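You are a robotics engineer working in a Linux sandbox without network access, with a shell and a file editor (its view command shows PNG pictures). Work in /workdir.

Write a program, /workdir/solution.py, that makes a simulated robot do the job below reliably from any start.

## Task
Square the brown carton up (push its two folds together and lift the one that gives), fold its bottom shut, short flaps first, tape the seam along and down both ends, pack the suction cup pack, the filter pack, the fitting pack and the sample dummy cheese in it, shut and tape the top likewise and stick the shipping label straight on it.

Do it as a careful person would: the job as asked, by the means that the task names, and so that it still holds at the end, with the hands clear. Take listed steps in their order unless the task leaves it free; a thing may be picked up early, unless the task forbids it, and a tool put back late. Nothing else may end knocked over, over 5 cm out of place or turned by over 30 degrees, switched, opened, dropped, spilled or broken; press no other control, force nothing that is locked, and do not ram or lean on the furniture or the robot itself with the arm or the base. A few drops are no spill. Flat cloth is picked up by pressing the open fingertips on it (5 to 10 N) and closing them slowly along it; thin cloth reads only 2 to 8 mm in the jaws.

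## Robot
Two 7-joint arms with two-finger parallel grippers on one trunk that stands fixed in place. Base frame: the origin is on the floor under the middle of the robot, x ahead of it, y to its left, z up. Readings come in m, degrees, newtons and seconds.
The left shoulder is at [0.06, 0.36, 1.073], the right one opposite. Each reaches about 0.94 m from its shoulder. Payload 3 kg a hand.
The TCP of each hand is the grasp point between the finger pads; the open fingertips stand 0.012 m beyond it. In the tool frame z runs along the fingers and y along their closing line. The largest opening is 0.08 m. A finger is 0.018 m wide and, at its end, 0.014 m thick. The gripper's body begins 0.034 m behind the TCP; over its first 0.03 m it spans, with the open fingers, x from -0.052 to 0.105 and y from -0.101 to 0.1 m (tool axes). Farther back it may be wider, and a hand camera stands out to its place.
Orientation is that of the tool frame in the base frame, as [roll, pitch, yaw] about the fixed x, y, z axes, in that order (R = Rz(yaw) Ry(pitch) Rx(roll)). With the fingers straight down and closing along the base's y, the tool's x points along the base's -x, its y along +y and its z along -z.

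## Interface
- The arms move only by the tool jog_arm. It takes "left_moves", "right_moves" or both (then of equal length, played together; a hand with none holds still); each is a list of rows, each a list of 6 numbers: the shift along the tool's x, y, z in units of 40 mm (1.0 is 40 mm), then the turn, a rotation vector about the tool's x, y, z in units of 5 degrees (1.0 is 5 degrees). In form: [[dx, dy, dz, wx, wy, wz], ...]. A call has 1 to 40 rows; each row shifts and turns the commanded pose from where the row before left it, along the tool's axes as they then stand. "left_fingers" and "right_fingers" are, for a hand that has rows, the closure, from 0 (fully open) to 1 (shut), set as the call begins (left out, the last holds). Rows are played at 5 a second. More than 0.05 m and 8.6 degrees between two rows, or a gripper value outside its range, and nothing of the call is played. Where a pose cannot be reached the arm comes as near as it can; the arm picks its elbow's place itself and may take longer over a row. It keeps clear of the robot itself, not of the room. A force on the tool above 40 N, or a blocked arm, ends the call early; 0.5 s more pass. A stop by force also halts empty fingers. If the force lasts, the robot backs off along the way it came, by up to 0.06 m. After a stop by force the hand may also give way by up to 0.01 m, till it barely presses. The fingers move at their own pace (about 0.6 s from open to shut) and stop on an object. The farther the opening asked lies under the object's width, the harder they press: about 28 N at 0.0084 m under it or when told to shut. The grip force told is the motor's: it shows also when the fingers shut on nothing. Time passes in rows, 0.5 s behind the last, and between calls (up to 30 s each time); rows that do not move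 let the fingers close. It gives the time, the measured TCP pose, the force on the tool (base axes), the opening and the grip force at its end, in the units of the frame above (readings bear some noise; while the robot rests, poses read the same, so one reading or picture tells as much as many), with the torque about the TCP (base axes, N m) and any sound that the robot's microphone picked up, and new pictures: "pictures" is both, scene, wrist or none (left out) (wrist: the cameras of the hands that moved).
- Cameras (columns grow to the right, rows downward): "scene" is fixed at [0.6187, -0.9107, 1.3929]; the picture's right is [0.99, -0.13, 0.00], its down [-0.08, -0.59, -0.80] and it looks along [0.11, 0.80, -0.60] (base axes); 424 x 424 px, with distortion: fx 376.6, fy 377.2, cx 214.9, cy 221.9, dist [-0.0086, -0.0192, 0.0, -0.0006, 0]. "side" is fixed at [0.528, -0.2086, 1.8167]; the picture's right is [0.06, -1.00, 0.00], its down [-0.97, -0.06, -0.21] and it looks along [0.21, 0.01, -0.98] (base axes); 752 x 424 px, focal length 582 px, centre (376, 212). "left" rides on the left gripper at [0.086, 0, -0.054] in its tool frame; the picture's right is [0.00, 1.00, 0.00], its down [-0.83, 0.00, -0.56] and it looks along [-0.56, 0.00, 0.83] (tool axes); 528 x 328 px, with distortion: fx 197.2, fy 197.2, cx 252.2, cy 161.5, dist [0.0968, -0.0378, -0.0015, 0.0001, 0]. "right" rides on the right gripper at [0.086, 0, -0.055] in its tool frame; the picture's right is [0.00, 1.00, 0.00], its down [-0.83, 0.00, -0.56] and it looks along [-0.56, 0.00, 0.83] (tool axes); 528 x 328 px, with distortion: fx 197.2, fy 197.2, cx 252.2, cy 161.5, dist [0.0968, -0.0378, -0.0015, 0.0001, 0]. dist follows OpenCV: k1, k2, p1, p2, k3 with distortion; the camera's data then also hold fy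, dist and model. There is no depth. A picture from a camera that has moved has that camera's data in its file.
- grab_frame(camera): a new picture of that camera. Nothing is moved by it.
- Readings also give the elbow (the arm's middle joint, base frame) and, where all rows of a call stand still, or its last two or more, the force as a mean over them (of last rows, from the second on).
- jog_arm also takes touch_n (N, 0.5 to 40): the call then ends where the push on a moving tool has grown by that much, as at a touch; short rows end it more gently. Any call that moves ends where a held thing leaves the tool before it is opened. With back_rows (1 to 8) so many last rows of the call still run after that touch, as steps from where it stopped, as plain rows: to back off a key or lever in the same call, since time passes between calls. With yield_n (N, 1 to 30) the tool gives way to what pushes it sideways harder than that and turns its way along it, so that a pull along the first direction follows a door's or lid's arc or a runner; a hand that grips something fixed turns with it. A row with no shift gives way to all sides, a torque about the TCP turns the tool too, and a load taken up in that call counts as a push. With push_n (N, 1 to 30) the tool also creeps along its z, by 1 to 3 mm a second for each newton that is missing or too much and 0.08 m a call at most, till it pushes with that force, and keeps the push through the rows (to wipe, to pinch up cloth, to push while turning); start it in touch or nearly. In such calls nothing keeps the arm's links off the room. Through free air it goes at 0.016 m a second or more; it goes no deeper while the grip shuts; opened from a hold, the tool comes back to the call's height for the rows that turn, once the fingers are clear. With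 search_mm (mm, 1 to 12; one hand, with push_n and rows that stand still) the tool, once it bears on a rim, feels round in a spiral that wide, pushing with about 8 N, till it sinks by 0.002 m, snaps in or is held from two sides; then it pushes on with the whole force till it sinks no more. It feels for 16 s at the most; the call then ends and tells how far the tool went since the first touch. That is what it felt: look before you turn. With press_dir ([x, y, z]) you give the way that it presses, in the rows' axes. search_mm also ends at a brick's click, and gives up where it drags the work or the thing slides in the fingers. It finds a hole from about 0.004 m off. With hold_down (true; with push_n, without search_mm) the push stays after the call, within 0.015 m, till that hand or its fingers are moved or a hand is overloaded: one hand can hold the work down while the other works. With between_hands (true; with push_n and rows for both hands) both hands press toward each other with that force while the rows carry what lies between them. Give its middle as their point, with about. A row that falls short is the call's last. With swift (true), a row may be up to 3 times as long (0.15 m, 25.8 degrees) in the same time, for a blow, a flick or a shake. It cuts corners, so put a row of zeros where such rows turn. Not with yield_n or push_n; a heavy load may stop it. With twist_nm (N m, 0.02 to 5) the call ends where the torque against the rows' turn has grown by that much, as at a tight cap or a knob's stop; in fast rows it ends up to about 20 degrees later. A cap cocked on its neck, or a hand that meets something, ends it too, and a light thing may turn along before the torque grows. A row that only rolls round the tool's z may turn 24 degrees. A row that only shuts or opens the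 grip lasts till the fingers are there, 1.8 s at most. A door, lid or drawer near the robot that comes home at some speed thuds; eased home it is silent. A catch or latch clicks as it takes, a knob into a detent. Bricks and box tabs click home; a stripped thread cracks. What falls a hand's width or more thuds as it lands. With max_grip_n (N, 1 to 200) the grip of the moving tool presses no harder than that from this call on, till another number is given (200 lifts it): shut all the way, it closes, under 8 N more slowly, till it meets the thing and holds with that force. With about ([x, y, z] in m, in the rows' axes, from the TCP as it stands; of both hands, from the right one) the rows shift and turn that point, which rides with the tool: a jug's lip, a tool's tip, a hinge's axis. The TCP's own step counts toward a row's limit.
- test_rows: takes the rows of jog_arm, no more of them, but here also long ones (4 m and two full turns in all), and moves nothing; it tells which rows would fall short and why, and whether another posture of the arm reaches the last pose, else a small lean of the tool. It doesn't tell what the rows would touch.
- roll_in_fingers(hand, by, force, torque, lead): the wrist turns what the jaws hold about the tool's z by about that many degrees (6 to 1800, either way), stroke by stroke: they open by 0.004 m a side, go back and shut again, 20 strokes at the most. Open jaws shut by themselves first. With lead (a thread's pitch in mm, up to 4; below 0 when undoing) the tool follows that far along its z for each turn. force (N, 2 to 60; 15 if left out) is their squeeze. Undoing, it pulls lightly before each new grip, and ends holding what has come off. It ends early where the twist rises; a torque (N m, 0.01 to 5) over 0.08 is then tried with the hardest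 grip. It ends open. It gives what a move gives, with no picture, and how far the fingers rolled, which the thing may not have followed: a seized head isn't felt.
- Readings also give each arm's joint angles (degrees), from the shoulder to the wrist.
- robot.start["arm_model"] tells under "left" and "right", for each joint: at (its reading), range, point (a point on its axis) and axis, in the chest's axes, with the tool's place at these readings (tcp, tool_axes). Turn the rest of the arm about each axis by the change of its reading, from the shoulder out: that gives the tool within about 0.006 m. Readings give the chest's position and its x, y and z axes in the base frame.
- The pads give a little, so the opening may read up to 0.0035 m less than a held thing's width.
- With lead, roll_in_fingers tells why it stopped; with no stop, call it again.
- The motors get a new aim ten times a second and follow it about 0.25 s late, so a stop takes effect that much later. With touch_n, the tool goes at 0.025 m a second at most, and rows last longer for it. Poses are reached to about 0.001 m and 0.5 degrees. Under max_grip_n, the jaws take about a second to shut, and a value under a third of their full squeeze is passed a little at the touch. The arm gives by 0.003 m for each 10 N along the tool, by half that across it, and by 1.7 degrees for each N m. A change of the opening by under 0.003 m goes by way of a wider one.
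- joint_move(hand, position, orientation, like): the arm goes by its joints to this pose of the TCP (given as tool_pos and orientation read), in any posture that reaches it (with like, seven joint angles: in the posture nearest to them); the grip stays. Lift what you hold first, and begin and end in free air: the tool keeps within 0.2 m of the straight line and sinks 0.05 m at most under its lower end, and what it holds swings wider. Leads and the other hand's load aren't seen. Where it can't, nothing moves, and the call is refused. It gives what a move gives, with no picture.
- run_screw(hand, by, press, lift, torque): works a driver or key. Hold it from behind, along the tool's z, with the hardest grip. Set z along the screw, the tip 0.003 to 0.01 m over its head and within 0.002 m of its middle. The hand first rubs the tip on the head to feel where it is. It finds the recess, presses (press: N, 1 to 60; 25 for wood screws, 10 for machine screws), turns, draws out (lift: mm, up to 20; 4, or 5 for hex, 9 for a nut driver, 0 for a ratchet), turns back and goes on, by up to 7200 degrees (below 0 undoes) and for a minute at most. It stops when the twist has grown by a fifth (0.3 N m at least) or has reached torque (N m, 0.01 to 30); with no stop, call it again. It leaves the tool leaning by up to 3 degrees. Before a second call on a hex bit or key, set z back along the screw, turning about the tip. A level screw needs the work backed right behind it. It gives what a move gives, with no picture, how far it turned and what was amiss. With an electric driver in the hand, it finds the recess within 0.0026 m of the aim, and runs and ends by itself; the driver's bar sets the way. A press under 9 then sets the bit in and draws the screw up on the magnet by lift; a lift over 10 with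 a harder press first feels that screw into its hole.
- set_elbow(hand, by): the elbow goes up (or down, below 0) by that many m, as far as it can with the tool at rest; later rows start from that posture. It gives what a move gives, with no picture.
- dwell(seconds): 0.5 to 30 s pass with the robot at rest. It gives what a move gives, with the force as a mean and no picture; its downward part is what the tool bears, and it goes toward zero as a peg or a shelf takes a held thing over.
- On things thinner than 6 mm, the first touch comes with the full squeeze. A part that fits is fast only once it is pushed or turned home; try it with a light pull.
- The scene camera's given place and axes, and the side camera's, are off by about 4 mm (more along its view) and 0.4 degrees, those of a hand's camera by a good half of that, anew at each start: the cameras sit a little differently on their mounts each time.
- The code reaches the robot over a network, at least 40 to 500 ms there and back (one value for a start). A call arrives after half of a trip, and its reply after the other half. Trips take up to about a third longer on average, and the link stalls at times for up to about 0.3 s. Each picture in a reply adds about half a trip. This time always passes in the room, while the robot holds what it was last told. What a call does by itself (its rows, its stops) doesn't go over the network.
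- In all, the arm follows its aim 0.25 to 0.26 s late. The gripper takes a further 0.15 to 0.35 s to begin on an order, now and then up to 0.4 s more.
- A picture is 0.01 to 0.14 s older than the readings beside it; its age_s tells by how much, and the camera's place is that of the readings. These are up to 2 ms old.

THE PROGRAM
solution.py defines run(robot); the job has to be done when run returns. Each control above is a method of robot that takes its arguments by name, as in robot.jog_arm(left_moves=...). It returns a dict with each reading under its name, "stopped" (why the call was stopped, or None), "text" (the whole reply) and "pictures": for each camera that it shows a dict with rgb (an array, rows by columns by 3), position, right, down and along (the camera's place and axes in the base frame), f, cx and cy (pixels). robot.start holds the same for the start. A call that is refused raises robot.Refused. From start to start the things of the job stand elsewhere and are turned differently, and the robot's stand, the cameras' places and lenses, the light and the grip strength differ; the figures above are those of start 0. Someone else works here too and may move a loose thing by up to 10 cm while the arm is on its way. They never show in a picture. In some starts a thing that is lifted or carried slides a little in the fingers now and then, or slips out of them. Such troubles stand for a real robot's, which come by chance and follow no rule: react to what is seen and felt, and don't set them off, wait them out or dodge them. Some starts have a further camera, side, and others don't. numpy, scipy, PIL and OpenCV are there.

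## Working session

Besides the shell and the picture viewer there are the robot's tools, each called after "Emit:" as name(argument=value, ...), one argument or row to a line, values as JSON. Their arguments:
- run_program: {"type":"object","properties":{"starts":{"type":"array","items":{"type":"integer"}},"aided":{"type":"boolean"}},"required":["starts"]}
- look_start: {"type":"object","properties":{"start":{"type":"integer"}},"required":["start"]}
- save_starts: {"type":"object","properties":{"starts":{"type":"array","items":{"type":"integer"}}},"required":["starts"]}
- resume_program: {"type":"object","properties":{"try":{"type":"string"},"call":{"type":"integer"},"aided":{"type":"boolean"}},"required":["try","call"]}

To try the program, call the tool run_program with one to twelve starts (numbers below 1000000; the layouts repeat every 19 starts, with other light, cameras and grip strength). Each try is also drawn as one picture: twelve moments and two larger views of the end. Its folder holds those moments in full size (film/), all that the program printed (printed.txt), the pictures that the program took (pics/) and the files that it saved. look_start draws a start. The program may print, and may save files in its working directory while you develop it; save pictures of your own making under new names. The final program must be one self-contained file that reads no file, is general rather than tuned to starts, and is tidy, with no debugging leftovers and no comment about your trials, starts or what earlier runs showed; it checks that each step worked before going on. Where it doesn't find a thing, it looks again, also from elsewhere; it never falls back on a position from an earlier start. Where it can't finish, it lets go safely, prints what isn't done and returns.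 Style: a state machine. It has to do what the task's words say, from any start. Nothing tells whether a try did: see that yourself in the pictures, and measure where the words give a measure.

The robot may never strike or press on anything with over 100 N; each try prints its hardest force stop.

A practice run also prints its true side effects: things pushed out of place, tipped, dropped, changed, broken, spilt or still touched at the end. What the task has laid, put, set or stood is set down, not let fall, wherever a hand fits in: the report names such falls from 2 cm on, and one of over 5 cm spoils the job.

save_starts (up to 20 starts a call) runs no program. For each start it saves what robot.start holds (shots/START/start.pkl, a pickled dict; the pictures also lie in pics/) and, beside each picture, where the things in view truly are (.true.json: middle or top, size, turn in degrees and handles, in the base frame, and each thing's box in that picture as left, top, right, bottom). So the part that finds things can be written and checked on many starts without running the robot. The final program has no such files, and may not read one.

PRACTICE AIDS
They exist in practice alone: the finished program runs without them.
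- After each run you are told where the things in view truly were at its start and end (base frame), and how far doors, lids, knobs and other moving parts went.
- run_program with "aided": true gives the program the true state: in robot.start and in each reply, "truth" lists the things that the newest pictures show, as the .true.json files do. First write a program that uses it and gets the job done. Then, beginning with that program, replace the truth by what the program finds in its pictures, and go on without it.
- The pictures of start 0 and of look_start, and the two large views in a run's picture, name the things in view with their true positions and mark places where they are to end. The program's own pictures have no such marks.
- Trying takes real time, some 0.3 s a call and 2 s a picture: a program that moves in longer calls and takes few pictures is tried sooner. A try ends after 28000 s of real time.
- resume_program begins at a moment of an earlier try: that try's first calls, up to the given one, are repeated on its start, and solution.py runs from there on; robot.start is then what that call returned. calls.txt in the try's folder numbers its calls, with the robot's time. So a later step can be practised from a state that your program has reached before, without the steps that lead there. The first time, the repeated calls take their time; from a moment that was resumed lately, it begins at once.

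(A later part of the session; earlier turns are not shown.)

```bash
cd /workdir; cat src/p2_shot.py src/p3_find.py src/p4_box.py
```

```text
# ---------------------------------------------------------------- pictures

def level_grid(centre, half, pitch):
    """Points of a level grid, x growing along its rows and y along its columns."""
    xs, ys = (pitch * np.arange(-round(h / pitch), round(h / pitch) + 1) for h in half)
    return np.asarray(centre, float) + xs[None, :, None] * X + ys[:, None, None] * Y


class Shot:
    """A picture from a hand's camera, white-balanced on the wooden table top."""

    WOOD = np.array([200.0, 152.0, 95.0])
    # log(red / green), log(blue / green) and how far they may stray
    TINTS = {"wood": (0.27, -0.45, 0.17), "plain": (0.0, -0.06, 0.25), "green": (-0.55, -0.4, 0.42),
             "blue": (-0.42, 0.42, 0.42), "orange": (0.56, -1.1, 0.42)}

    # The camera's drawn place and axes in the tool frame, and the outline (right, down; mm) that it would see
    # of an open finger's black pad at PAD_DEPTH.
    PLACE, AXES = np.array([0.0857, 0.0, -0.0546]), np.array([[0, 1, 0], [-0.827, 0, -0.562], [-0.562, 0, 0.827]])
    PAD = np.array([(48.3, 26.9), (37.9, 27.1), (37.4, 29.0), (37.9, 30.9), (36.3, 31.5), (35.8, 34.6), (36.4, 40.2),
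                    (39.2, 42.6), (38.4, 44.7), (40.5, 51.0), (49.1, 51.3), (54.8, 40.9), (56.0, 40.7)])
    PAD_DEPTH = 0.095

    def __init__(self, picture, tool, mount=(0.0, 0.0, 0.0)):
        """mount: how far the camera sits from its drawn place, along its own axes."""
        self.mount = np.asarray(mount, float)
        self.eye = tool.p + tool.R @ (self.PLACE + self.mount @ self.AXES)
        self.axes = np.array([picture[k] for k in ("right", "down", "along")], float)
        self.focal = np.array([picture["f"], picture.get("fy", picture["f"])], float)
        self.centre = np.array([picture["cx"], picture["cy"]], float) - 0.5
        self.distortion = list(picture.get("dist", [0.0] * 5))
        self.rgb = np.asarray(picture["rgb"], np.float32)
        self.seen = self._beside_fingers()
        self.colour = self.rgb
        self._maps = {}

    def _lens(self, local):
        depth = np.maximum(local[..., 2], 1e-3)
        x, y = local[..., 0] / depth, local[..., 1] / depth
        k1, k2, p1, p2, k3 = self.distortion
        r = np.minimum(x * x + y * y, 2.6)
        radial = 1 + k1 * r + k2 * r * r + k3 * r ** 3
        bent = [x * radial + 2 * p1 * x * y + p2 * (r + 2 * x * x), y * radial + p1 * (r + 2 * y * y) + 2 * p2 * x * y]
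        return np.stack(bent, -1) * self.focal + self.centre

    def pixels(self, points):
        return self._lens((np.asarray(points, float) - self.eye) @ self.axes.T)

    def _beside_fingers(self):
        """1 where the picture is not hidden by the hand's own open fingers."""
        seen = np.ones(self.rgb.shape[:2], np.float32)
        outlines = [[(0.036, 0.015), (0.058, 0.015), (0.036, -0.012), (0.062, -0.012)],
                    [(0.04, -0.005), (0.06, -0.005), (0.05, -0.05), (0.1, -0.05)]]
        for side in (1, -1):
            for outline in outlines:
                corners = np.array([(x, side * y, z) for x in (-0.012, 0.012) for y, z in outline])
                pixels = self._lens((corners - self.PLACE) @ self.AXES.T - self.mount)
                cv2.fillConvexPoly(seen, cv2.convexHull(np.round(pixels).astype(np.int32)), 0)
        return seen

    def _pad(self, side, mount):
        return self._lens(np.column_stack([self.PAD * (side, 1) / 1000, [self.PAD_DEPTH] * len(self.PAD)]) - mount)

    def find_mount(self, other):
        """Where the camera really sits, from where the open fingers' pads show in this picture and another."""
        def slopes(image):
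            image = cv2.GaussianBlur(image.astype(np.float32), (0, 0), 1.0)
            return np.dstack([cv2.Sobel(image, cv2.CV_32F, 1, 0), cv2.Sobel(image, cv2.CV_32F, 0, 1)])

        picture = slopes(np.sqrt(np.maximum(self.rgb, other.rgb).mean(axis=2)))
        mount = np.zeros(3)
        for reach in (24, 5):
            middles = []
            for side in (1, -1):
                outline = self._pad(side, mount)
                corner = np.floor(outline.min(axis=0)).astype(int) - 5
                width, height = np.ceil(outline.max(axis=0)).astype(int) + 6 - corner
                drawn = np.ones((8 * height, 8 * width), np.float32)
                cv2.fillPoly(drawn, [np.round(8 * (outline - corner) + 3.5).astype(np.int32)], 0)
                window = picture[corner[1] - reach:, corner[0] - reach:][:height + 2 * reach, :width + 2 * reach]
                match = cv2.matchTemplate(window, slopes(cv2.resize(drawn, (width, height), interpolation=cv2.INTER_AREA)),
                                          cv2.TM_CCORR)
                peak = cv2.minMaxLoc(cv2.resize(match, None, fx=8, fy=8, interpolation=cv2.INTER_CUBIC))[3]
                middles.append(outline.mean(axis=0) + (np.array(peak) - 3.5) / 8 - reach)
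            mount = least_squares(lambda m: np.ravel([self._pad(side, m).mean(axis=0) - middle for side, middle
                                                      in zip((1, -1), middles)]), mount, x_scale=0.001).x
        return mount

    def sample(self, image, points):
        """The image's values at these points in space (an array of rows by columns by 3); 0 outside."""
        uv = np.clip(self.pixels(points), -9, 9999).astype(np.float32)
        return cv2.remap(image, uv[..., 0], uv[..., 1], cv2.INTER_LINEAR, borderValue=0)

    def wood(self, table):
        """The colour that this picture gives the table top."""
        points = level_grid((0.74, -0.23, table), (0.16, 0.47), 0.005)
        rgb = self.sample(self.rgb, points)[self.sample(self.seen, points) > 0.99]
        warm = (rgb[:, 0] > 1.05 * rgb[:, 1]) & (rgb[:, 1] > 1.15 * rgb[:, 2]) & (rgb[:, 1] > 50)
        return np.median(rgb[warm], axis=0) if warm.sum() > 200 else self.WOOD

    def balance(self, wood):
        self.colour = self.rgb * (self.WOOD / wood).astype(np.float32)
        return self

    def map(self, name):
        """How much, from 0 to 1, each pixel is of this kind."""
        if name not in self._maps:
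            logs = np.log(cv2.GaussianBlur(self.colour, (0, 0), 0.5) + 4)
            grey = logs.mean(axis=2)
            if name in self.TINTS:
                red, blue, spread = self.TINTS[name]
                stray = np.hypot(logs[..., 0] - logs[..., 1] - red, logs[..., 2] - logs[..., 1] - blue)
                kind = np.exp(-(stray / spread) ** 4) * np.clip((grey - np.log(22)) / 0.5, 0, 1)
            elif name == "white":
                kind = self.map("plain") * np.clip((np.exp(grey) - 70) / 90, 0, 1)
            elif name == "black":
                kind = np.clip((110 - np.exp(logs[..., 0])) / 40, 0, 1) * (1 - self.map("wood"))
            else:
                around = cv2.morphologyEx(grey, cv2.MORPH_CLOSE, np.ones((9, 9), np.uint8))
                on_card = np.clip(3 * cv2.blur(self.map("wood"), (17, 17)) - 1.2, 0, 1)
                kind = np.clip((around - grey - 0.06) / 0.4, 0, 1) * on_card
            self._maps[name] = (kind * self.seen).astype(np.float32)
        return self._maps[name]


# ---------------------------------------------------------------- finding things that lie on the table

class Place(NamedTuple):
    """Where a thing lies: its middle on the table top and the heading of its long axis."""
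    p: np.ndarray
    yaw: float
    score: float = 0.0

    @property
    def along(self):
        return heading(self.yaw)

    @property
    def across(self):
        return heading(self.yaw + 90)

    def at(self, a, b=0.0, h=0.0):
        return self.p + a * self.along + b * self.across + h * Z

    def outside(self, points, half):
        """How far these points are outside a rectangle with these half sides round the thing."""
        d = np.asarray(points)[..., :2] - self.p[:2]
        a, b = np.abs(d @ self.along[:2]) - half[0], np.abs(d @ self.across[:2]) - half[1]
        return np.hypot(np.maximum(a, 0), np.maximum(b, 0)) + np.minimum(np.maximum(a, b), 0)


class Stencil:
    """Draws soft-edged shapes, in a thing's own axes, on a level grid."""

    def __init__(self, reach, pitch, yaw):
        grid = level_grid((0, 0, 0), (reach, reach), pitch)
        self.a, self.b, self.pitch = grid @ heading(yaw), grid @ heading(yaw + 90), pitch

    def box(self, half_a, half_b, a=0.0, b=0.0):
        inside = [np.clip(0.5 + (half - np.abs(d)) / self.pitch, 0, 1) for half, d in
                  ((half_a, self.a - a), (half_b, self.b - b))]
        return inside[0] * inside[1]

    def disc(self, radius):
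        return np.clip(0.5 + (radius - np.hypot(self.a, self.b)) / self.pitch, 0, 1)


class Pattern(NamedTuple):
    """How a thing looks from above: draw gives (kind of pixel, weight, shape) for its parts."""
    height: float
    reach: float
    yaws: tuple
    least: float
    draw: object

    def _best(self, shot, centre, half, pitch, yaws):
        rim = round(self.reach / pitch) * pitch
        half = [round(h / pitch) * pitch for h in half]
        grid, views, scores = level_grid(centre + self.height * Z, np.add(half, rim), pitch), {}, []
        for yaw in yaws:
            kernels = {}
            for kind, weight, shape in self.draw(Stencil(self.reach, pitch, yaw)):
                kernels[kind] = kernels.get(kind, 0) + weight * shape / shape.sum()
            for kind in kernels.keys() - views.keys():
                views[kind] = shot.sample(shot.map(kind), grid)
            score = sum(cv2.matchTemplate(views[kind], kernel.astype(np.float32), cv2.TM_CCORR)
                        for kind, kernel in kernels.items())
            _, top, _, (column, row) = cv2.minMaxLoc(score)
            scores.append(Place(centre + (column * pitch - half[0]) * X + (row * pitch - half[1]) * Y, yaw, top))
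        return max(scores, key=lambda place: place.score)

    def find(self, shots, centre, half, yaws=None):
        """The best match in these pictures within half (x, y) of centre, or None."""
        first, last, step = yaws or self.yaws
        coarse = [(self._best(shot, centre, half, 0.003, np.arange(first, last + 1e-6, step)), shot) for shot in shots]
        place, shot = max(coarse, key=lambda pair: pair[0].score)
        spread = np.linspace(-step, step, 13) if last > first else [0]
        place = self._best(shot, place.p, (0.007, 0.007), 0.001, place.yaw + np.array(spread))
        return place if place.score >= self.least else None


class Item(NamedTuple):
    """A thing to pack: its look, and how far below its top and aside of its middle it is held for that."""
    name: str
    size: tuple
    pattern: Pattern
    depth: float
    aside: float

    @property
    def half(self):
        return self.size[0] / 2, self.size[1] / 2

    @property
    def spans(self):
        return [(-half, half) for half in self.half]

    @property
    def round(self):
        return self.size[0] == self.size[1]


def pack(name, size, tint, depth):
    """A coloured box with a white label on its top."""
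    def draw(s):
        label = s.box(0.45 * size[0], 0.29 * size[1])
        border = s.box(size[0] / 2, size[1] / 2) - label
        around = s.box(size[0] / 2 + 0.03, size[1] / 2 + 0.03) - s.box(size[0] / 2 + 0.02, size[1] / 2 + 0.02)
        return [(tint, 0.5, border), ("plain", -0.5, border), ("plain", 0.5, label), (tint, -0.5, label),
                ("wood", -0.15, label), ("plain", -0.2, around)]
    return Item(name, size, Pattern(size[2], 0.075, (0, 170, 10), 0.42, draw), depth, 0.006)


def draw_cheese(s):
    sticker, rind = s.disc(0.015), s.disc(0.021) - s.disc(0.015)
    return [("blue", 0.55, sticker), ("blue", -0.5, rind), ("plain", 0.45, rind),
            ("blue", -0.8, s.disc(0.04) - s.disc(0.024))]


def draw_flat_carton(s):
    slots = s.box(0.003, 0.037, -0.0305, 0.085) + s.box(0.003, 0.037, -0.0305, -0.085)
    lettering = s.box(0.076, 0.008, 0.0745, 0.008)
    sheet = s.box(0.17, 0.115)
    return [("line", 1.0, slots), ("line", 1.0, lettering), ("line", -2.0, sheet), ("wood", 0.3, sheet),
            ("line", -0.5, s.box(0.003, 0.035, -0.0305))]


def draw_label(s):
    paper = s.box(0.057, 0.038)
    margin, around = paper - s.box(0.049, 0.032), s.box(0.065, 0.046) - paper
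    return [("white", 0.2, paper), ("white", 0.5, margin), ("white", -0.6, around)]


def draw_label_on_feeder(s):
    return draw_label(s) + [("black", 0.3, s.box(0.047, 0.052, 0.02) - s.box(0.047, 0.04, 0.02))]


def draw_hub(s):
    hub, roll = s.disc(0.037), s.disc(0.053) - s.disc(0.039)
    return [("blue", 0.55, hub), ("blue", -0.5, roll), ("orange", 0.45, roll)]


def draw_handle(s):
    handle = s.box(0.058, 0.012)
    return [("blue", 1.0, handle), ("blue", -0.8, s.box(0.07, 0.03, -0.012) - s.box(0.06, 0.012, -0.002))]


CHEESE = Pattern(0.036, 0.042, (0, 0, 1), 0.42, draw_cheese)
ITEMS = (pack("suction cup pack", (0.075, 0.046, 0.036), "green", 0.01),
         pack("filter pack", (0.062, 0.042, 0.040), "blue", 0.011),
         pack("fitting pack", (0.070, 0.044, 0.028), "orange", 0.015),
         Item("sample dummy cheese", (0.05, 0.05, 0.036), CHEESE, 0.02, 0.0))
FLAT_CARTON = Pattern(0.011, 0.21, (-170, -10, 4), 0.98, draw_flat_carton)
LABEL = Pattern(0.075, 0.09, (-80, 80, 8), 0.5, draw_label_on_feeder)
STUCK_LABEL = Pattern(0.003, 0.085, (-90, 84, 6), 0.35, draw_label)
HUB = Pattern(0.056, 0.055, (0, 0, 1), 0.45, draw_hub)
HANDLE = Pattern(0.04, 0.09, (-60, 60, 6), 0.4, draw_handle)


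def find_gun(shots, centre, half):
    """The tape gun: the middle of its handle and the heading from there to its head."""
    hub = HUB.find(shots, centre, half)
    handle = hub and HANDLE.find(shots, hub.p - 0.11 * X, (0.06, 0.11))
    if not handle or abs(norm(hub.p - handle.p) - 0.13) > 0.025:
        return None
    gun = Place(hub.p, azimuth(hub.p - handle.p) - 12)
    return Place(gun.at(-0.128, -0.027), gun.yaw, hub.score)


def find_roller(shot, expected, across):
    """How far to the left of its expected place the taped roller hangs, seen from along the seam; or None."""
    steps = 0.001 * np.arange(-100, 101)
    grid = expected + steps[None, :, None] * across + steps[60:140, None, None] * Z
    kernel = np.full((32, 76), -1.0, np.float32)
    kernel[10:, 14:-14] = 1
    match = cv2.matchTemplate(shot.sample(shot.map("orange"), grid), kernel / kernel.clip(0).sum(), cv2.TM_CCORR)
    _, score, _, (column, _) = cv2.minMaxLoc(match)
    return steps[column + 38] - 0.0005 if score > 0.45 else None


# ---------------------------------------------------------------- finding the standing carton

class Edge(NamedTuple):
    """A pair of level edges of the carton: along its seam or not, how far off its middle, and above its rim."""
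    lengthwise: bool
    offset: float
    height: float

    def points(self, yaw, skew):
        along, across = heading(yaw)[:2], heading(yaw + 90 + skew)[:2]
        run, aside = (0.098 * along, across) if self.lengthwise else (0.068 * across, along)
        return np.vstack([np.linspace(-1, 1, 15)[:, None] * run + side * self.offset * aside for side in (1, -1)])

    def contrast(self, shot, grid, yaw, skew):
        """How much each point of a level grid, raised to this edge's height, looks like such an edge."""
        view = cv2.GaussianBlur(np.log(shot.sample(shot.colour, grid + self.height * Z) + 8), (0, 0), 0.9)
        normal = heading(yaw + 90 if self.lengthwise else yaw + skew)
        slope = sum(cv2.Sobel(view, cv2.CV_32F, *order) * float(part) for order, part in zip(((1, 0), (0, 1)), normal))
        slope = np.sqrt(np.mean(slope ** 2, axis=2)) / 8
        seen = cv2.erode(shot.sample(shot.seen, grid + self.height * Z), np.ones((7, 7), np.uint8))
        return slope / (slope + 0.03) * seen


# What shows of the carton from above, by the state of the flaps that are uppermost.
RIM_EDGES = (Edge(True, 0.0775, 0.001), Edge(False, 0.107, 0.0))
OUTLINES = {"up": (Edge(True, 0.0765, 0.076), Edge(False, 0.1065, 0.072)),
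            "spread": (Edge(True, 0.075, 0.0), Edge(False, 0.1065, 0.072)),
            "folding": RIM_EDGES, "shut": (*RIM_EDGES, Edge(True, 0.0, 0.002)), "taped": RIM_EDGES}


def find_box(shot, box, skew, flaps, reach):
    """The carton within reach of where it was, and by how much it is out of square; the place holds the score."""
    edges, half = OUTLINES[flaps], round(0.17 + reach, 3)
    grid = level_grid(box.p, (half, half), 0.001)
    maps = [edge.contrast(shot, grid, box.yaw, skew) for edge in edges]
    best = 0.0, np.zeros(2), box.yaw, skew
    for span, step, turns, turn, blur in ((reach, 0.004, 3 + int(40 * reach), 2.5, 3.0), (0.005, 0.001, 3, 0.8, 1.8),
                                          (0.0012, 0.0004, 3, 0.25, 1.5)):
        blurred = [cv2.GaussianBlur(image, (0, 0), blur) for image in maps]
        shifts = level_grid((*best[1], 0), (span, span), step).reshape(-1, 3)[:, :2]
        doubt = 0.08 * np.linalg.norm(shifts, axis=1) / reach
        steps, found = turn * np.arange(-turns, turns + 1), []
        for yaw in best[2] + steps:
            for shear in best[3] + 1.6 * steps if flaps == "up" else [skew]:
                cells = [(1000 * (shifts[:, None] + edge.points(yaw, shear) + half)).astype(np.float32) for edge in edges]
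                score = np.mean([cv2.remap(image, cell, None, cv2.INTER_LINEAR).mean(axis=1)
                                 for image, cell in zip(blurred, cells)], axis=0)
                i = np.argmax(score - doubt)
                found.append((score[i] - doubt[i], shifts[i], yaw, shear, score[i]))
        best = max(found, key=lambda option: option[0])
    _, shift, yaw, shear, score = best
    return Place(box.p + (*shift, 0), float(yaw), float(score)), float(shear)


def tape_cover(shot, box):
    """How much of the carton's seam shows tape."""
    seam = np.array([[box.at(a, b, 0.002) for b in np.linspace(-0.008, 0.008, 9)] for a in np.linspace(-0.098, 0.098, 50)])
    return float(np.mean(shot.sample(shot.map("orange"), seam) > 0.4))
```

```bash
cd /workdir; cat src/p5_plan.py; cat src/dev0.py src/dev1.py build.py
```

```text
# ---------------------------------------------------------------- planning room for the work

class Solid(NamedTuple):
    """An upright block that stands for something which the hands must keep off."""
    place: Place
    half: tuple
    top: float

    def gap(self, points):
        beside, above = self.place.outside(points, self.half), np.asarray(points)[..., 2] - self.top
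        return np.hypot(np.maximum(beside, 0), np.maximum(above, 0)) + np.minimum(np.maximum(beside, above), 0)


def block(place, a, b, top):
    """A solid that spans the ranges a and b in the axes of place."""
    return Solid(Place(place.at(np.mean(a), np.mean(b)), place.yaw), (np.ptp(a) / 2, np.ptp(b) / 2), top)


def footprint(place, a, b, pitch=0.01):
    """Points that cover the ranges a and b in the axes of place."""
    along, across = (np.linspace(*r, int(np.ceil(np.ptp(r) / pitch)) + 1) for r in (a, b))
    return (place.p + along[:, None, None] * place.along + across[None, :, None] * place.across).reshape(-1, 3)


def hand_points(pose, opening):
    """Points on the fingers, the gripper's body, its camera and the wrist."""
    finger = ((0.0, TIP), (0.014, TIP), (0.016, -0.01), (0.033, -0.034))
    points = [(x, s * (opening / 2 + y), z) for x in (-0.009, 0.009) for s in (1, -1) for y, z in finger]
    points += [(x, y, z) for x in (-0.032, 0.032) for y in np.linspace(-0.101, 0.101, 9) for z in (-0.034, -0.09)]
    points += [(x, y, z) for x in (-0.052, 0.06, 0.085, 0.105) for y in (-0.024, 0.024) for z in (-0.035, -0.07)]
    points += [(0.05 * cos(k), 0.05 * sin(k), z) for k in range(0, 360, 60) for z in (-0.13, -0.19)]
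    return pose.p[..., None, :] + np.array(points) @ np.swapaxes(pose.R, -1, -2)


class Grip(NamedTuple):
    """A way to hold an item: pinched at this width or, with no width, pressed on from above to be slid."""
    hand: str
    pose: Pose
    width: float

    @property
    def opening(self):
        return min(self.width + 0.022, OPENING) if self.width else 0.004

    @property
    def closure(self):
        return 1 - self.opening / OPENING

    def moved(self, old, new):
        """The same grip on the item when it lies at new instead of old."""
        return self._replace(pose=self.pose.turned(rot(Z, wrap(new.yaw - old.yaw, 180)), old.p).shifted(new.p - old.p))


class Site:
    """What is known of the table: its outline, what stands on it and where there is room."""

    MIDDLE, HALF, PITCH = (0.8, -0.25), (0.4, 0.8), 0.005
    SHEET = ((-0.18, 0.18), (-0.124, 0.124))

    def __init__(self, arms, table, shots, items, carton, gun, label):
        self.arms, self.table = arms, table
        self.items, self.carton, self.gun, self.label = items, carton, gun, label
        self.grid = level_grid((*self.MIDDLE, table), self.HALF, self.PITCH)
        wood = (np.max([s.sample(s.map("wood"), self.grid) for s in shots], axis=0) > 0.4).astype(np.uint8)
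        wood = cv2.morphologyEx(wood, cv2.MORPH_OPEN, np.ones((3, 3), np.uint8))
        _, labels, stats, _ = cv2.connectedComponentsWithStats(wood)
        top = np.zeros_like(wood)
        outline = cv2.convexHull(cv2.findNonZero((labels == 1 + stats[1:, cv2.CC_STAT_AREA].argmax()).astype(np.uint8)))
        cv2.fillConvexPoly(top, outline, 1)
        self.inset = self._distance(top)
        middle = np.abs(self.grid[:, 0, 1] + 0.2) < 0.15
        self.edge = float(np.median(self.grid[0, top[middle].argmax(axis=1), 0]))
        strange = (wood == 0) & (self.grid[..., 0] > self.edge + 0.25)
        for solid in self.fixed() + self.loose():
            strange &= solid.place.outside(self.grid, solid.half) > 0.035
        strange = cv2.morphologyEx(strange.astype(np.uint8), cv2.MORPH_OPEN, np.ones((7, 7), np.uint8))
        self.from_strange = self._distance(1 - strange) - self._distance(strange)

    def _distance(self, mask):
        return self.PITCH * cv2.distanceTransform(mask.astype(np.uint8), cv2.DIST_L2, 5)

    def _lookup(self, image, points):
        cell = np.round((np.asarray(points)[..., :2] - self.grid[0, 0, :2]) / self.PITCH).astype(int)
        return image[np.clip(cell[..., 1], 0, image.shape[0] - 1), np.clip(cell[..., 0], 0, image.shape[1] - 1)]

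    def fixed(self):
        """The label feeder and the tape gun."""
        t = self.table
        return [block(self.label, (-0.036, 0.088), (-0.062, 0.062), t + 0.077),
                block(self.label, (-0.058, 0.0), (-0.039, 0.039), t + 0.077),
                block(self.gun, (-0.062, 0.08), (-0.013, 0.013), t + 0.045),
                block(self.gun, (0.078, 0.178), (-0.028, 0.082), t + 0.06),
                block(self.gun, (0.1, 0.156), (-0.028, 0.082), t + 0.06),
                block(self.gun, (0.17, 0.25), (-0.048, 0.02), t + 0.06)]

    def loose(self, but=None):
        return [Solid(place, item.half, self.table + item.size[2]) for item, place in self.items.items() if item != but]

    def supposing(self, items):
        """The same site with just these items on it."""
        other = copy(self)
        other.items = items
        return other

    def shut_in(self, item, box):
        """Whether no hand could pinch this item beside the open carton when its turn comes."""
        left = {other: place for other, place in self.items.items() if ITEMS.index(other) >= ITEMS.index(item)}
        return not self.supposing(left).pinches(item, self.open_box(box))

    def open_box(self, box):
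        """The upright carton with its long flaps spread."""
        return [block(box, (-0.11, 0.11), (-0.146, 0.146), self.table + 0.145),
                block(box, (-0.11, 0.11), (-0.08, 0.08), self.table + 0.175)]

    def sheet(self):
        return [block(self.carton, *self.SHEET, self.table + 0.013)]

    def gap(self, points, solids):
        """How far these points are from the solids and from whatever else stands at the back of the table."""
        points = np.asarray(points)
        strange = self._lookup(self.from_strange, points) + 0.4 * np.maximum(points[..., 2] - self.table - 0.03, 0)
        return np.min([strange] + [solid.gap(points) for solid in solids], axis=0)

    def crowding(self, points, margin):
        return float(np.sum(np.maximum(margin - self.gap(points, self.fixed()), 0) ** 2)) * 1e4

    def room(self, hand, poses, opening, solids):
        """The hand's clearance in each of these poses; below 0 also where the arm can't reach it from above."""
        reached = np.minimum(self.arms.slack(hand, poses), self.arms.slack(hand, poses.up(0.09))) > 0
        reached &= self.arms.roll_margin(hand, poses) > 14
        points = hand_points(Pose(poses.p[reached], poses.R[reached]), opening)
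        gaps = np.minimum(self.gap(points, self.fixed() + solids), 4 * (points[..., 2] - self.table - 0.002))
        room = np.full(len(reached), -1.0)
        room[reached] = gaps.min(axis=-1, initial=1.0) - 0.005
        return room

    def work_spot(self):
        """Where the carton is to stand, its seam pointing at the robot."""
        def cost(box):
            points = np.vstack([footprint(box, (-0.11, 0.11), (-0.15, 0.15)),
                                footprint(box, (-0.12, 0.08), (0.15, 0.2)),
                                footprint(box, (-0.11, 0.11), (-0.2, -0.15)),
                                footprint(box, (0.11, 0.17), (-0.06, 0.08))]) + 0.03 * Z
            return self.crowding(points, 0.015) + 400 * (2 * (box.p[0] - 0.695) ** 2 + (box.p[1] + 0.21) ** 2)
        near = max(0.68, self.edge + 0.1)
        return min((Place(np.array([x, y, self.table]), 0.0) for x in near + np.arange(0, 0.031, 0.005)
                    for y in np.arange(-0.25, -0.169, 0.005)), key=cost)

    def squaring_spot(self):
        """Where the flat carton is to lie so that each hand can get at one of its folds."""
        def cost(sheet):
            points = np.vstack([footprint(sheet, *self.SHEET),
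                                footprint(sheet, (-0.23, -0.18), (-0.1, 0.1)) + 0.045 * Z,
                                footprint(sheet, (-0.31, -0.23), (-0.025, 0.025)) + 0.045 * Z,
                                footprint(sheet, (0.18, 0.225), (-0.05, 0.05)),
                                footprint(sheet, (0.18, 0.275), (-0.1, 0.1)) + 0.035 * Z])
            slack = self.arms.slack("left", pointing(sheet.at(-0.175), sheet.along, 90))
            return (self.crowding(points, 0.012) + 1e5 * max(0.012 - slack, 0) ** 2
                    + 200 * (2 * (sheet.p[0] - 0.66) ** 2 + (sheet.p[1] + 0.28) ** 2))
        near = max(0.635, self.edge + 0.055)
        return min((Place(np.array([x, y, self.table]), -90.0) for x in near + np.arange(0, 0.061, 0.01)
                    for y in np.arange(-0.36, -0.199, 0.01)), key=cost)

    def slide_route(self, goal):
        """Places through which the flat carton slides to goal without brushing anything."""
        def route(aside, turned):
            via = Place((self.carton.p + goal.p) / 2 + aside, self.carton.yaw + turned * (goal.yaw - self.carton.yaw))
            return [Place(a.p + f * (b.p - a.p), a.yaw + f * (b.yaw - a.yaw))
                    for a, b in ((self.carton, via), (via, goal)) for f in np.linspace(0.2, 1, 5)]

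        def cost(places):
            length = sum(norm(b.p - a.p) for a, b in zip([self.carton] + places, places))
            over_edge = sum(max(self.edge + 0.05 - place.p[0], 0) for place in places)
            swept = sum(self.crowding(footprint(place, *self.SHEET, 0.015), 0.012) for place in places)
            return swept + 200 * over_edge + 10 * length + abs(places[4].yaw - (self.carton.yaw + goal.yaw) / 2) / 200
        shifts = np.arange(-0.06, 0.061, 0.03)
        return min((route(x * X + y * Y, turned) for x in shifts for y in shifts for turned in (0, 0.5, 1)), key=cost)

    def work_zone(self, box, sheet):
        """The part of the table that squaring, standing up and shutting the carton need."""
        tall = self.table + 1
        return [block(box, (-0.2, 0.2), (-0.2, 0.165), tall),
                block(sheet, (-0.195, 0.2), (-0.135, 0.135), tall),
                block(sheet, (-0.225, 0.0), (-0.065, 0.065), tall),
                block(sheet, (-0.2, 0.0), (-0.3, -0.1), tall)]

    def _ranked(self, options, solids):
        """The grips that fit out of these (cost, grip), best first."""
        ranked = []
        for hand, opening in sorted({(grip.hand, grip.opening) for _, grip in options}):
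            group = [(cost, grip) for cost, grip in options if (grip.hand, grip.opening) == (hand, opening)]
            poses = stack([grip.pose for _, grip in group])
            rooms, margins = self.room(hand, poses, opening, solids), self.arms.roll_margin(hand, poses)
            ranked += [(cost - 1500 * min(room, 0.012) - 0.05 * min(margin, 90), grip)
                       for (cost, grip), room, margin in zip(group, rooms, margins) if room > 0]
        return [grip for _, grip in sorted(ranked, key=lambda pair: pair[0])]

    def pinches(self, item, solids):
        """Ways for either hand to pinch an item where it lies."""
        place, options = self.items[item], []
        for turn in range(0, 360, 20) if item.round else (0, 180) if item.size[0] > 0.065 else (0, 180, 90, 270):
            lengthwise = not item.round and turn % 180 == 90
            way = heading(place.yaw + turn)
            for lean in (0, 10, -10, 18, -18, -26, -34, -42):
                for depth in (0.02, 0.013):
                    for aside in (0,) if item.round or lengthwise else (0, 0.012, -0.012):
                        pose = pointing(place.at(0, 0, item.size[2] - depth) + aside * way, way, 90 - lean)
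                        cost = abs(lean) + 25 * lengthwise + 600 * abs(aside) - 800 * depth
                        options += [(cost, Grip(hand, pose, item.size[0 if lengthwise else 1])) for hand in HANDS]
        return self._ranked(options, self.loose(item) + solids)

    def presses(self, item, solids):
        """Ways for either hand to set a corner of its fingertips on the middle of an item's top."""
        top, options = self.items[item].at(0, 0, item.size[2]), []
        for lean, toward in [(0, 0)] + [(lean, toward) for lean in (12, 22, 32) for toward in range(0, 360, 30)]:
            for spin in range(0, 360, 30):
                R = rot(heading(toward), lean) @ frame(-Z, heading(spin))
                corner = np.array([*(-np.clip(10 * R[2, :2], -1, 1) * (0.009, 0.016)), TIP])
                options += [(lean, Grip(hand, Pose(top - R @ corner, R), 0.0)) for hand in HANDS]
        return self._ranked(options, self.loose(item) + solids)

    def _packing_poses(self, item, spots, yaws):
        """For each place of an item the upright poses that pinch it across, as packing needs them."""
        turns = np.arange(0, 360, 30) if item.round else np.array([0, 180])
        ways = np.radians(np.asarray(yaws, float)[:, None] + turns)
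        ways = np.stack([np.cos(ways), np.sin(ways), 0 * ways], axis=-1)
        points = np.asarray(spots)[:, None] - item.aside * ways + (item.size[2] - item.depth + TIP) * Z
        R = np.stack([-ways, np.cross(Z, ways), 0 * ways - Z], axis=-1)
        return Pose(points.reshape(-1, 3), R.reshape(-1, 3, 3))

    def packing_grip(self, item, box):
        place = self.items[item]
        options = [(0, Grip("right", Pose(p, R), item.size[1]))
                   for p, R in zip(*self._packing_poses(item, [place.p], [place.yaw]))]
        return next(iter(self._ranked(options, self.loose(item) + self.open_box(box))), None)

    def _free_places(self, item, keep_off, turns):
        """Middles and turns with which the item would lie on the table, clear of all else; and its room there."""
        place = self.items[item]
        spots = level_grid((0.72, 0.12, self.table), (0.18, 0.24), 0.012).reshape(-1, 3)
        spots = spots[self._lookup(self.inset, spots) > item.half[1]]
        found = []
        for turn in turns:
            rims = spots[:, None] + footprint(Place(0 * X, place.yaw + turn), *item.spans, 0.025)
            room = np.minimum(self.gap(rims, self.fixed() + self.loose(item)), self._lookup(self.inset, rims))
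            free = np.minimum(room - 0.014, np.min([solid.gap(rims) for solid in keep_off], axis=0)).min(axis=1) > 0
            found.append((spots[free], np.full(free.sum(), turn), room.min(axis=1)[free]))
        return [np.concatenate(part) for part in zip(*found)]

    def carry(self, item, box, keep_off, solids, to_pack):
        """A pinch and a new place for an item: near, and if need be or can be ready for packing."""
        place, others = self.items[item], self.loose(item)
        spots, turns, rooms = self._free_places(item, keep_off, range(-82, 83, 15))
        if not len(spots):
            return None
        poses = self._packing_poses(item, spots, place.yaw + turns)
        opening = Grip("right", None, item.size[1]).opening
        ready = np.minimum(self.room("right", poses, opening, others + self.open_box(box)) - 0.004,
                           self.arms.slack("right", poses.up(0.09)) - 0.006).reshape(len(spots), -1).max(axis=1)
        costs = (np.linalg.norm(spots - place.p, axis=1) + np.abs(turns) / 3000 - 4 * np.minimum(rooms, 0.04)
                 + np.where(ready > 0, -10 * np.minimum(ready, 0.015), 0.4 + 2 * np.maximum(0.08 - spots[:, 1], 0)))
        order = [i for i in np.argsort(costs) if ready[i] > 0 or not to_pack]
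        spins = Rotation.from_rotvec(np.radians(turns)[:, None] * Z).as_matrix()
        grips = self.pinches(item, solids)
        for part in (order[:300], order[300:2500]):
            for grip in [g for hand in HANDS for g in [g for g in grips if g.hand == hand][:24:4]] if part else []:
                ends = Pose(spots[part] + spins[part] @ (grip.pose.p - place.p), spins[part] @ grip.pose.R)
                fits = self.room(grip.hand, ends, grip.opening, others + solids) > 0
                if fits.any():
                    best = part[fits.argmax()]
                    return grip, Place(spots[best], place.yaw + turns[best])
        return None

    def slide(self, item, keep_off, solids, anyhow=True):
        """A press and a new place for an item that no pinch can take away: one where a pinch can, or else roomier."""
        place, others = self.items[item], self.fixed() + self.loose(item) + keep_off
        rim = footprint(place, *item.spans, 0.012)
        least = min(self.gap(rim, others).min() - 0.002, 0.008)
        options = []
        for step in [length * heading(k) for length in (0.05, 0.08, 0.11, 0.14) for k in range(0, 360, 15)]:
            clear = all(self.gap(rim + f * step, others).min() > least for f in np.linspace(0.125, 1, 8))
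            if clear and self._lookup(self.inset, rim + step).min() > 0.02:
                room = min(self.gap(rim + step + 0.05 * Z, others).min(), self.gap(rim + step, others).min() + 0.03)
                after = self.supposing({**self.items, item: Place(place.p + step, place.yaw)})
                freed = bool(after.pinches(item, solids))
                if freed or anyhow:
                    options.append((norm(place.p + step - (0.68, 0.1, self.table)) - 2 * min(room, 0.08) - freed, step))
        grips = self.presses(item, solids)[:40]
        for _, step in sorted(options, key=lambda option: option[0]):
            for grip in grips:
                way = stack([grip.pose.shifted(f * step) for f in (0.33, 0.67, 1)])
                if self.room(grip.hand, way, grip.opening, self.loose(item) + solids).min() > 0:
                    return grip, Place(place.p + step, place.yaw)
        return None

    def label_grip(self, hand):
        """The pose that pinches the label's overhanging edge from the front."""
        way = self.label.along
        return Pose(self.label.at(-0.054, 0, 0.084), frame(way * cos(38) - Z * sin(38), SIDE[hand] * self.label.across))

    def label_plan(self, box):
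        """The hand that fetches the label, and where the shut carton must stand to leave it room."""
        for shift in np.arange(0, 0.26, 0.02):
            moved = Place(box.p + shift * Y, box.yaw)
            solid = block(moved, (-0.11, 0.11), (-0.08, 0.08), box.p[2] + 0.003)
            for hand in HANDS:
                pose = self.label_grip(hand)
                way = stack([pose, pose.shifted(-0.04 * self.label.along), pose.up(0.06)])
                if self.arms.slack(hand, way).min() > 0.003 and solid.gap(hand_points(way, 0.04)).min() > 0.008:
                    return hand, moved
        raise Setback("no hand can get at the label")

# ======== dev shim
import builtins, pickle, base64, time as _time, traceback
_LOG=open('log.txt','w')
np.set_printoptions(precision=4, suppress=True, linewidth=200)
def log(*a,**k): builtins.print(*a,**k,file=_LOG,flush=True)
def print(*a,**k): builtins.print(*a,**k); log('PRINT',*a,**k)
TRUTH={}
class Spy:
    def __init__(s,r):
        s.r=r; s.start=r.start; s.Refused=r.Refused; s.n=0; s.fresh={}; s.note(r.start); s.pic=0
    def note(s,o):
        t=o.get('truth')
        if t:
            s.fresh={x['name']:x for x in (t['things'] if isinstance(t,dict) else t)}; TRUTH.update(s.fresh)
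    def __getattr__(s,name):
        f=getattr(s.r,name)
        def call(**k):
            s.n+=1
            try: o=f(**k)
            except s.r.Refused as e:
                log('#',s.n+BASE,name,'REFUSED',e); raise
            s.note(o)
            if name=='grab_frame':
                p=dict(o['pictures'][k['camera']]); p['truth']=s.fresh if o.get('truth') else {}
                p['rgb']=cv2.imencode('.png',np.ascontiguousarray(p['rgb']))[1]
                p['caller']=[f.name for f in traceback.extract_stack()[-6:-1]]
                h=k['camera']
                if h in HANDS and getattr(s,'job',None):
                    p['tool']=tuple(s.job.arms.pose(h)); p['extra']={'box':s.job.box and tuple(s.job.box),'state':s.state}
                    if h in s.job.mount: p['mount']=s.job.mount[h]; p['wood']=s.job.wood[h]
                pickle.dump(p,open('shot_%03d_%s.pkl'%(s.n+BASE,k['camera']),'wb'))
                log('#',s.n+BASE,'look',k['camera'],p['caller'][-3:-1]); return o
            if 'time' not in o: return o
            hs=[h for h in HANDS if h+'_moves' in k or k.get('hand')==h] or HANDS
            who=[f for f in traceback.extract_stack()[:-1] if f.name not in ('move','go','grip','press','swing_to')][-1]
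            out=f"# {s.n+BASE} {who.name}:{who.lineno} t={o['time']:.0f}"
            for h in hs:
                out+=' %s[%.3f %.3f %.3f] F[%.0f %.0f %.0f] w%.4f q[%s]'%(h[0].upper(),*o[h+'_tool_pos'],*o[h+'_contact_force'],o[h+'_grip_width'],' '.join('%.0f'%q for q in o[h+'_joint angles']))
            for l in o['text'].split('\n'):
                if l.startswith('heard') or 'out of reach' in l: out+=' >>'+l[:200]
            if o['stopped']: out+=' STOP '+('touch' if 'as was asked' in o['stopped'] else o['stopped'][:150])
            log(out); return o
        return call
BASE=0
def angles(arms,cam='scene'):
    arms.robot.fresh={}; arms.robot.grab_frame(camera=cam); new=arms.robot.fresh; c=new.get('brown carton',{})
    log('    truth',c.get('centre'),c.get('yaw'),c.get('tilt'),*sorted(''.join(w[0] for w in k.split()[2:4])+'='+str(round(v['now'])) for k,v in new.items() if 'now' in v))

# ======== dev harness
import zlib
_orig_find=Pattern.find
def _logged_find(self,shots,centre,half,yaws=None):
    r=_orig_find(self,shots,centre,half,yaws)
    name={id(i.pattern):i.name for i in ITEMS}.get(id(self)) or {id(FLAT_CARTON):'brown carton',id(LABEL):'shipping label',id(STUCK_LABEL):'shipping label'}.get(id(self))
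    if name:
        t=TRUTH.get(name)
        if r is None: log('    find',name,'NONE')
        elif t:
            c=np.array(t['centre'])+(.075*heading(t['yaw']) if name=='brown carton' else 0)
            log('    find %s at %.3f %.3f yaw %.0f score %.2f err %.1f %.1f mm %.1f deg'%(name,*r.p[:2],r.yaw,r.score,*(1e3*(r.p-c)[:2]),wrap(r.yaw-t['yaw'],90)))
        else: log('    find %s at %.3f %.3f yaw %.0f score %.2f'%(name,*r.p[:2],r.yaw,r.score))
    return r
Pattern.find=_logged_find
_orig_gun=find_gun
def find_gun(shots,centre,half):
    r=_orig_gun(shots,centre,half); t=TRUTH.get('blue tape gun')
    log('    find gun',r and (r.p,round(r.yaw,1),round(r.score,2)),t and (t.get('handles'),t['yaw'])); return r
_orig_roller=find_roller
def find_roller(*a):
    r=_orig_roller(*a); t=SPY[0].fresh.get('blue tape gun'); log('    roller',r,'tilt',SPY[0].job.gun_tilt,t and t.get('tilt')); return r
def true_box(T,rim):
    f,b=T['brown carton'],T['brown carton back wall']; F,B=np.array(f['centre']),np.array(b['centre'])
    yaw=wrap(f['yaw'],180); d=(B-F)*np.sign(B[1]-F[1]); c=(F+B)/2
    if 'brown carton left wall' in T: skew=(T['brown carton left wall']['now']-90)*(1 if rim>.88 else -1)
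    else: skew=azimuth(d)-90-yaw
    return Place(at_height(c,rim),float(yaw+0)),float(skew)
def flapstr(new):
    c=new.get('brown carton',{})
    return ' '.join([str(c.get('centre')),'yaw',str(c.get('yaw')),'tilt',str(c.get('tilt'))]+sorted(''.join(w[0] for w in k.split()[2:4])+'='+str(round(v['now'])) for k,v in new.items() if 'now' in v))
_real_box=globals().get('find_box')
SPY=[None]
def find_box(shot,box,*a,**k):
    spy=SPY[0]; T=dict(spy.fresh)
    if AIDED_BOX and not('brown carton' in T and 'brown carton back wall' in T):
        spy.grab_frame(camera='scene'); T.update(spy.fresh)
    ok='brown carton' in T and 'brown carton back wall' in T
    t=true_box(T,box.p[2]) if ok else None
    if ok: log('    truebox %s yaw %.1f skew %.1f |'%(t[0].p,t[0].yaw,t[1]),flapstr(T))
    if AIDED_BOX: return t
    r=_real_box(shot,box,*a,**k); log('    box %s yaw %.1f skew %.1f score %.2f'%(r[0].p,r[0].yaw,r[1],r[0].score),*a[1:]); return r
DEBUG_ANGLES=True
_cover=tape_cover
def tape_cover(*a):
    r=_cover(*a); log('    tape cover',r); return r
_wait=Arms.wait
def _logged_wait(self,seconds):
    _wait(self,seconds)
    if TRUTH and DEBUG_ANGLES: angles(self)
Arms.wait=_logged_wait
_check_tape=Job.check_tape
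def _inspect(self):
    r=_check_tape(self); b=self.box; a=self.arms
    if self.upright and TRUTH:
        try:
            self.travel(left=looking(b.at(-0.24,0.05,0.06),b.at(-0.105,0,-0.045),-X),lf=0); self.look('left'); self.stand_by('left')
            self.travel(right=pointing(b.at(0.095,0,0.04),-b.along,90),rf=0); self.look('right'); self.stand_by('right')
        except Setback as e: log('inspect',e); a.true_up(*HANDS); self.stand_by(*HANDS)
    return r
Job.check_tape=_inspect
def enc(x):
    if isinstance(x,Item): return ('#item',ITEMS.index(x))
    if isinstance(x,tuple) and hasattr(x,'_fields'): return ('#nt',type(x).__name__,[enc(v) for v in x])
    if isinstance(x,Site): return ('#site',{k:enc(v) for k,v in x.__dict__.items() if k not in('arms','grid')})
    if isinstance(x,Counter): return ('#cnt',dict(x))
    if isinstance(x,dict): return ('#dict',[(enc(k),enc(v)) for k,v in x.items()])
    if isinstance(x,list): return [enc(v) for v in x]
    if isinstance(x,np.ndarray) and x.size>1000: return x.astype(np.float16)
    return x
def dec(x,job):
    if isinstance(x,tuple) and x and isinstance(x[0],str) and x[0].startswith('#'):
        if x[0]=='#item': return ITEMS[x[1]]
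        if x[0]=='#nt': return globals()[x[1]](*[dec(v,job) for v in x[2]])
        if x[0]=='#cnt': return Counter(x[1])
        if x[0]=='#dict': return {dec(k,job):dec(v,job) for k,v in x[1]}
        s=Site.__new__(Site); s.__dict__={k:dec(v,job) for k,v in x[1].items()}; s.arms=job.arms; s.grid=level_grid((*s.MIDDLE,s.table),s.HALF,s.PITCH); return s
    if isinstance(x,list): return [dec(v,job) for v in x]
    if isinstance(x,np.ndarray) and x.dtype==np.float16: return x.astype(np.float32)
    return x
def run(robot):
    global BASE
    spy=SPY[0]=Spy(robot); names=[n for n in STATES]
    def wrapstate(n):
        f=getattr(Job,n)
        def g(self):
            call=spy.n+BASE
            key=n+('_top' if self.upright else '')
            spy.job=self; spy.state=key
            log('STATE',key,'call',call,'t=%.0f'%self.arms.reply['time'],_time.strftime('%H:%M:%S',_time.gmtime()))
            d={k:enc(v) for k,v in self.__dict__.items() if k not in('robot','arms','survey')}
            open('state_%03d_%s.pkl'%(call,key),'wb').write(zlib.compress(pickle.dumps((n,call,d,enc(self.arms.aim)))))
            if key in STOP: return None
            return f(self)
        g.__name__=n; setattr(Job,n,g)
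    for n in names: wrapstate(n)
    if RESUME:
        n,BASE,d,aim=pickle.loads(zlib.decompress(base64.b64decode(RESUME)))
        job=Job.__new__(Job); job.robot=spy
        if 'chest position' not in spy.start: spy.start['chest position']=[0,0,1.073]
        fresh=Job(spy); job.__dict__.update(fresh.__dict__); job.__dict__.update({k:dec(v,job) for k,v in d.items()}); job.arms.aim=dec(aim,job)
        job.survey=getattr(job,FIRST or n)
    else: job=Job(spy)
    try: job.run()
    except Exception: log(traceback.format_exc()); raise
    log('END t=%.0f calls %d'%(job.arms.reply['time'],spy.n+BASE))
import sys,re,base64,glob,argparse
ap=argparse.ArgumentParser(); ap.add_argument('--stop',default=''); ap.add_argument('--resume'); ap.add_argument('--first',default=''); ap.add_argument('--truthbox',action='store_true'); ap.add_argument('--final',action='store_true'); ap.add_argument('--extra')
a=ap.parse_args()
s=''.join(open(f).read() for f in sorted(glob.glob('/workdir/src/p[0-9]_*.py')))
if not a.final:
    job=open('/workdir/src/p6_job.py').read()
    states=sorted(set(re.findall(r'(?:return|else|=) self\.(\w+)(?= if|\n)',job))&set(re.findall(r'def (\w+)\(self\):',job))|{'survey'})
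    res=base64.b64encode(open(glob.glob(a.resume)[0],'rb').read()).decode() if a.resume else None
    s+=open('/workdir/src/dev0.py').read()+f"STATES={states!r}\nSTOP={a.stop.split(',')!r}\nFIRST={a.first!r}\nAIDED_BOX={a.truthbox}\nRESUME={res!r}\n"+open('/workdir/src/dev1.py').read()
    if a.extra: s+=open(a.extra).read()
    if a.resume: print('resume',glob.glob(a.resume)[0])
open('/workdir/solution.py','w').write(s); compile(s,'solution.py','exec'); print(len(s.splitlines()),'lines')
```

```bash
cd /workdir; cat vt.py; for s in 49 44 39 45 46 50 51 48; do echo == $s; grep -n "_inspect\|inspect" runs/051_start$s/log.txt | grep look | cut -c1-200; done; ls runs/051_start49 | head -100
```

```text
import glob,pickle,json,os
for f in ('p1_arms','p2_shot','p3_find','p4_box'):
    if os.path.exists(f'/workdir/src/{f}.py'): exec(open(f'/workdir/src/{f}.py').read())
np.set_printoptions(precision=3, suppress=True, linewidth=200)
def truth(s):
    d={}
    for f in sorted(glob.glob(f'/workdir/shots/{s}/pics/*.true.json')):
        for x in json.load(open(f))['things']: d[x['name']]=x
    return d
def starts(): return sorted(int(x) for x in os.listdir('/workdir/shots'))
def alltruth():
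    T={}
    for s in starts(): T.setdefault(s%19,{}).update(truth(s))
    return T
def startshots(s,cal=True):
    D=pickle.load(open(f'/workdir/shots/{s}/start.pkl','rb')); d=D['pictures']; out=[]
    for h in HANDS:
        tool=Pose(np.array(D[h+'_tool_pos']),Rotation.from_euler('xyz',D[h+'_orientation'],degrees=True).as_matrix())
        S=Shot(d[h],tool); S=Shot(d[h],tool,S.find_mount(S) if cal else (0,0,0)); out.append(S.balance(S.wood(.74)))
    return out
def load(f):
    p=pickle.load(open(f,'rb')); p['rgb']=cv2.imdecode(p['rgb'],1)
    if 'tool' in p: tool=Pose(*p['tool'])
    else:
        R=np.array([p[k] for k in('right','down','along')]).T@Shot.AXES; tool=Pose(np.array(p['position'])-R@Shot.PLACE,R)
    S=Shot(p,tool,p.get('mount',(0,0,0)))
    if 'mount' not in p: S=Shot(p,tool,S.find_mount(S))
    S.truth=p['truth']; S.caller=p['caller']; S.name=f; S.tool=tool; S.extra=p.get('extra')
    return S.balance(p['wood'] if 'wood' in p else S.wood(.74))
def gridpts(c,yaw,hx,hy,res):
    a=heading(yaw); b=np.cross(Z,a); xs=np.arange(-hx,hx+1e-9,res); ys=np.arange(hy,-hy-1e-9,-res)
    return np.array(c)+xs[None,:,None]*a+ys[:,None,None]*b
def save(ims,cols,f='/workdir/v/a.png'):
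    h=max(i.shape[0] for i in ims); w=max(i.shape[1] for i in ims); W=np.zeros((h*((len(ims)+cols-1)//cols),w*min(cols,len(ims)),3),np.uint8)
    for k,i in enumerate(ims):
        if i.ndim==2: i=np.dstack([i]*3)
        W[k//cols*h:k//cols*h+i.shape[0],k%cols*w:k%cols*w+i.shape[1]]=np.clip(i,0,255)
    cv2.imwrite(f,W[:,:,::-1]); print(W.shape)
def truebox(T,rim):
    if 'brown carton' not in T or 'brown carton back wall' not in T: return None
    f,b=T['brown carton'],T['brown carton back wall']; F,B=np.array(f['centre']),np.array(b['centre'])
    yaw=wrap(f['yaw'],180); c=(F+B)/2; sk=None
    for k in('brown carton left wall','brown carton right wall'):
        if k in T: sk=(T[k]['now']-90)*(1 if rim>.88 else -1)
    if sk is None: sk=(90-b['now'])*(1 if rim>.88 else -1)
    if 'brown carton left wall' in T and 'brown carton right wall' in T:
        yaw=wrap(azimuth(np.array(T['brown carton left wall']['centre'])-T['brown carton right wall']['centre']),180)
    return Place(at_height(c,rim),float(yaw)),sk
STAGE={'true_up':'up','turn_over':'up','fold_short_flaps':'spread','pack_top':'spread','fold_short_flaps_top':'spread','check_tape':'taped','check_tape_top':'taped'}
== 49
431:# 316 look left ['g', '_inspect']
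434:# 319 look right ['g', '_inspect']
== 44
438:# 320 look left ['g', '_inspect']
441:# 323 look right ['g', '_inspect']
== 39
446:# 328 look left ['g', '_inspect']
449:# 331 look right ['g', '_inspect']
== 45
426:# 313 look left ['g', '_inspect']
429:# 316 look right ['g', '_inspect']
== 46
441:# 323 look left ['g', '_inspect']
444:# 326 look right ['g', '_inspect']
== 50
420:# 307 look left ['g', '_inspect']
423:# 310 look right ['g', '_inspect']
== 51
402:# 295 look left ['g', '_inspect']
405:# 298 look right ['g', '_inspect']
== 48
440:# 325 look left ['g', '_inspect']
443:# 328 look right ['g', '_inspect']
calls.txt
film
film.png
log.txt
pics
printed.txt
shot_004_right.pkl
shot_005_left.pkl
shot_007_right.pkl
shot_013_left.pkl
shot_015_left.pkl
shot_017_left.pkl
shot_027_left.pkl
shot_029_left.pkl
shot_036_left.pkl
shot_040_right.pkl
shot_047_right.pkl
shot_050_left.pkl
shot_060_left.pkl
shot_063_right.pkl
shot_070_right.pkl
shot_087_right.pkl
shot_093_scene.pkl
shot_099_right.pkl
shot_110_scene.pkl
shot_126_right.pkl
shot_128_right.pkl
shot_134_left.pkl
shot_136_left.pkl
shot_166_right.pkl
shot_169_right.pkl
shot_178_right.pkl
shot_185_left.pkl
shot_195_left.pkl
shot_198_right.pkl
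shot_209_right.pkl
shot_211_right.pkl
shot_222_right.pkl
shot_224_right.pkl
shot_235_right.pkl
shot_237_right.pkl
shot_248_right.pkl
shot_255_scene.pkl
shot_271_right.pkl
shot_273_right.pkl
shot_279_left.pkl
shot_281_left.pkl
shot_311_right.pkl
shot_314_right.pkl
shot_316_left.pkl
shot_319_right.pkl
shot_322_left.pkl
shot_329_left.pkl
shot_331_right.pkl
shot_347_right.pkl
solution.py
state_000_survey.pkl
state_015_clear_room.pkl
state_027_clear_room.pkl
state_036_clear_room.pkl
state_047_clear_room.pkl
state_060_clear_room.pkl
state_060_lay_straight.pkl
state_068_lay_straight.pkl
state_070_square_up.pkl
state_076_stand_up.pkl
state_084_true_up.pkl
state_096_true_up.pkl
state_099_spread_flaps.pkl
state_103_fold_short_flaps.pkl
state_112_fold_left_flap.pkl
state_117_fold_right_flap.pkl
state_121_hold_flaps.pkl
state_126_take_gun.pkl
state_132_aim_gun.pkl
state_138_tape_far_half.pkl
state_144_shift_hold.pkl
state_146_tape_near_half.pkl
state_152_cut_tape.pkl
state_160_return_gun.pkl
state_166_check_tape.pkl
state_169_turn_over.pkl
state_176_see_again_top.pkl
state_178_spread_flaps_top.pkl
state_182_pack_top.pkl
state_195_pack_top.pkl
state_207_check_packed_top.pkl
state_209_pack_top.pkl
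state_220_check_packed_top.pkl
state_222_pack_top.pkl
state_233_check_packed_top.pkl
state_235_pack_top.pkl
state_246_check_packed_top.pkl
state_248_fold_short_flaps_top.pkl
state_248_pack_top.pkl
state_257_fold_left_flap_top.pkl
state_262_fold_right_flap_top.pkl
state_266_hold_flaps_top.pkl
state_271_take_gun_top.pkl
state_277_aim_gun_top.pkl
```

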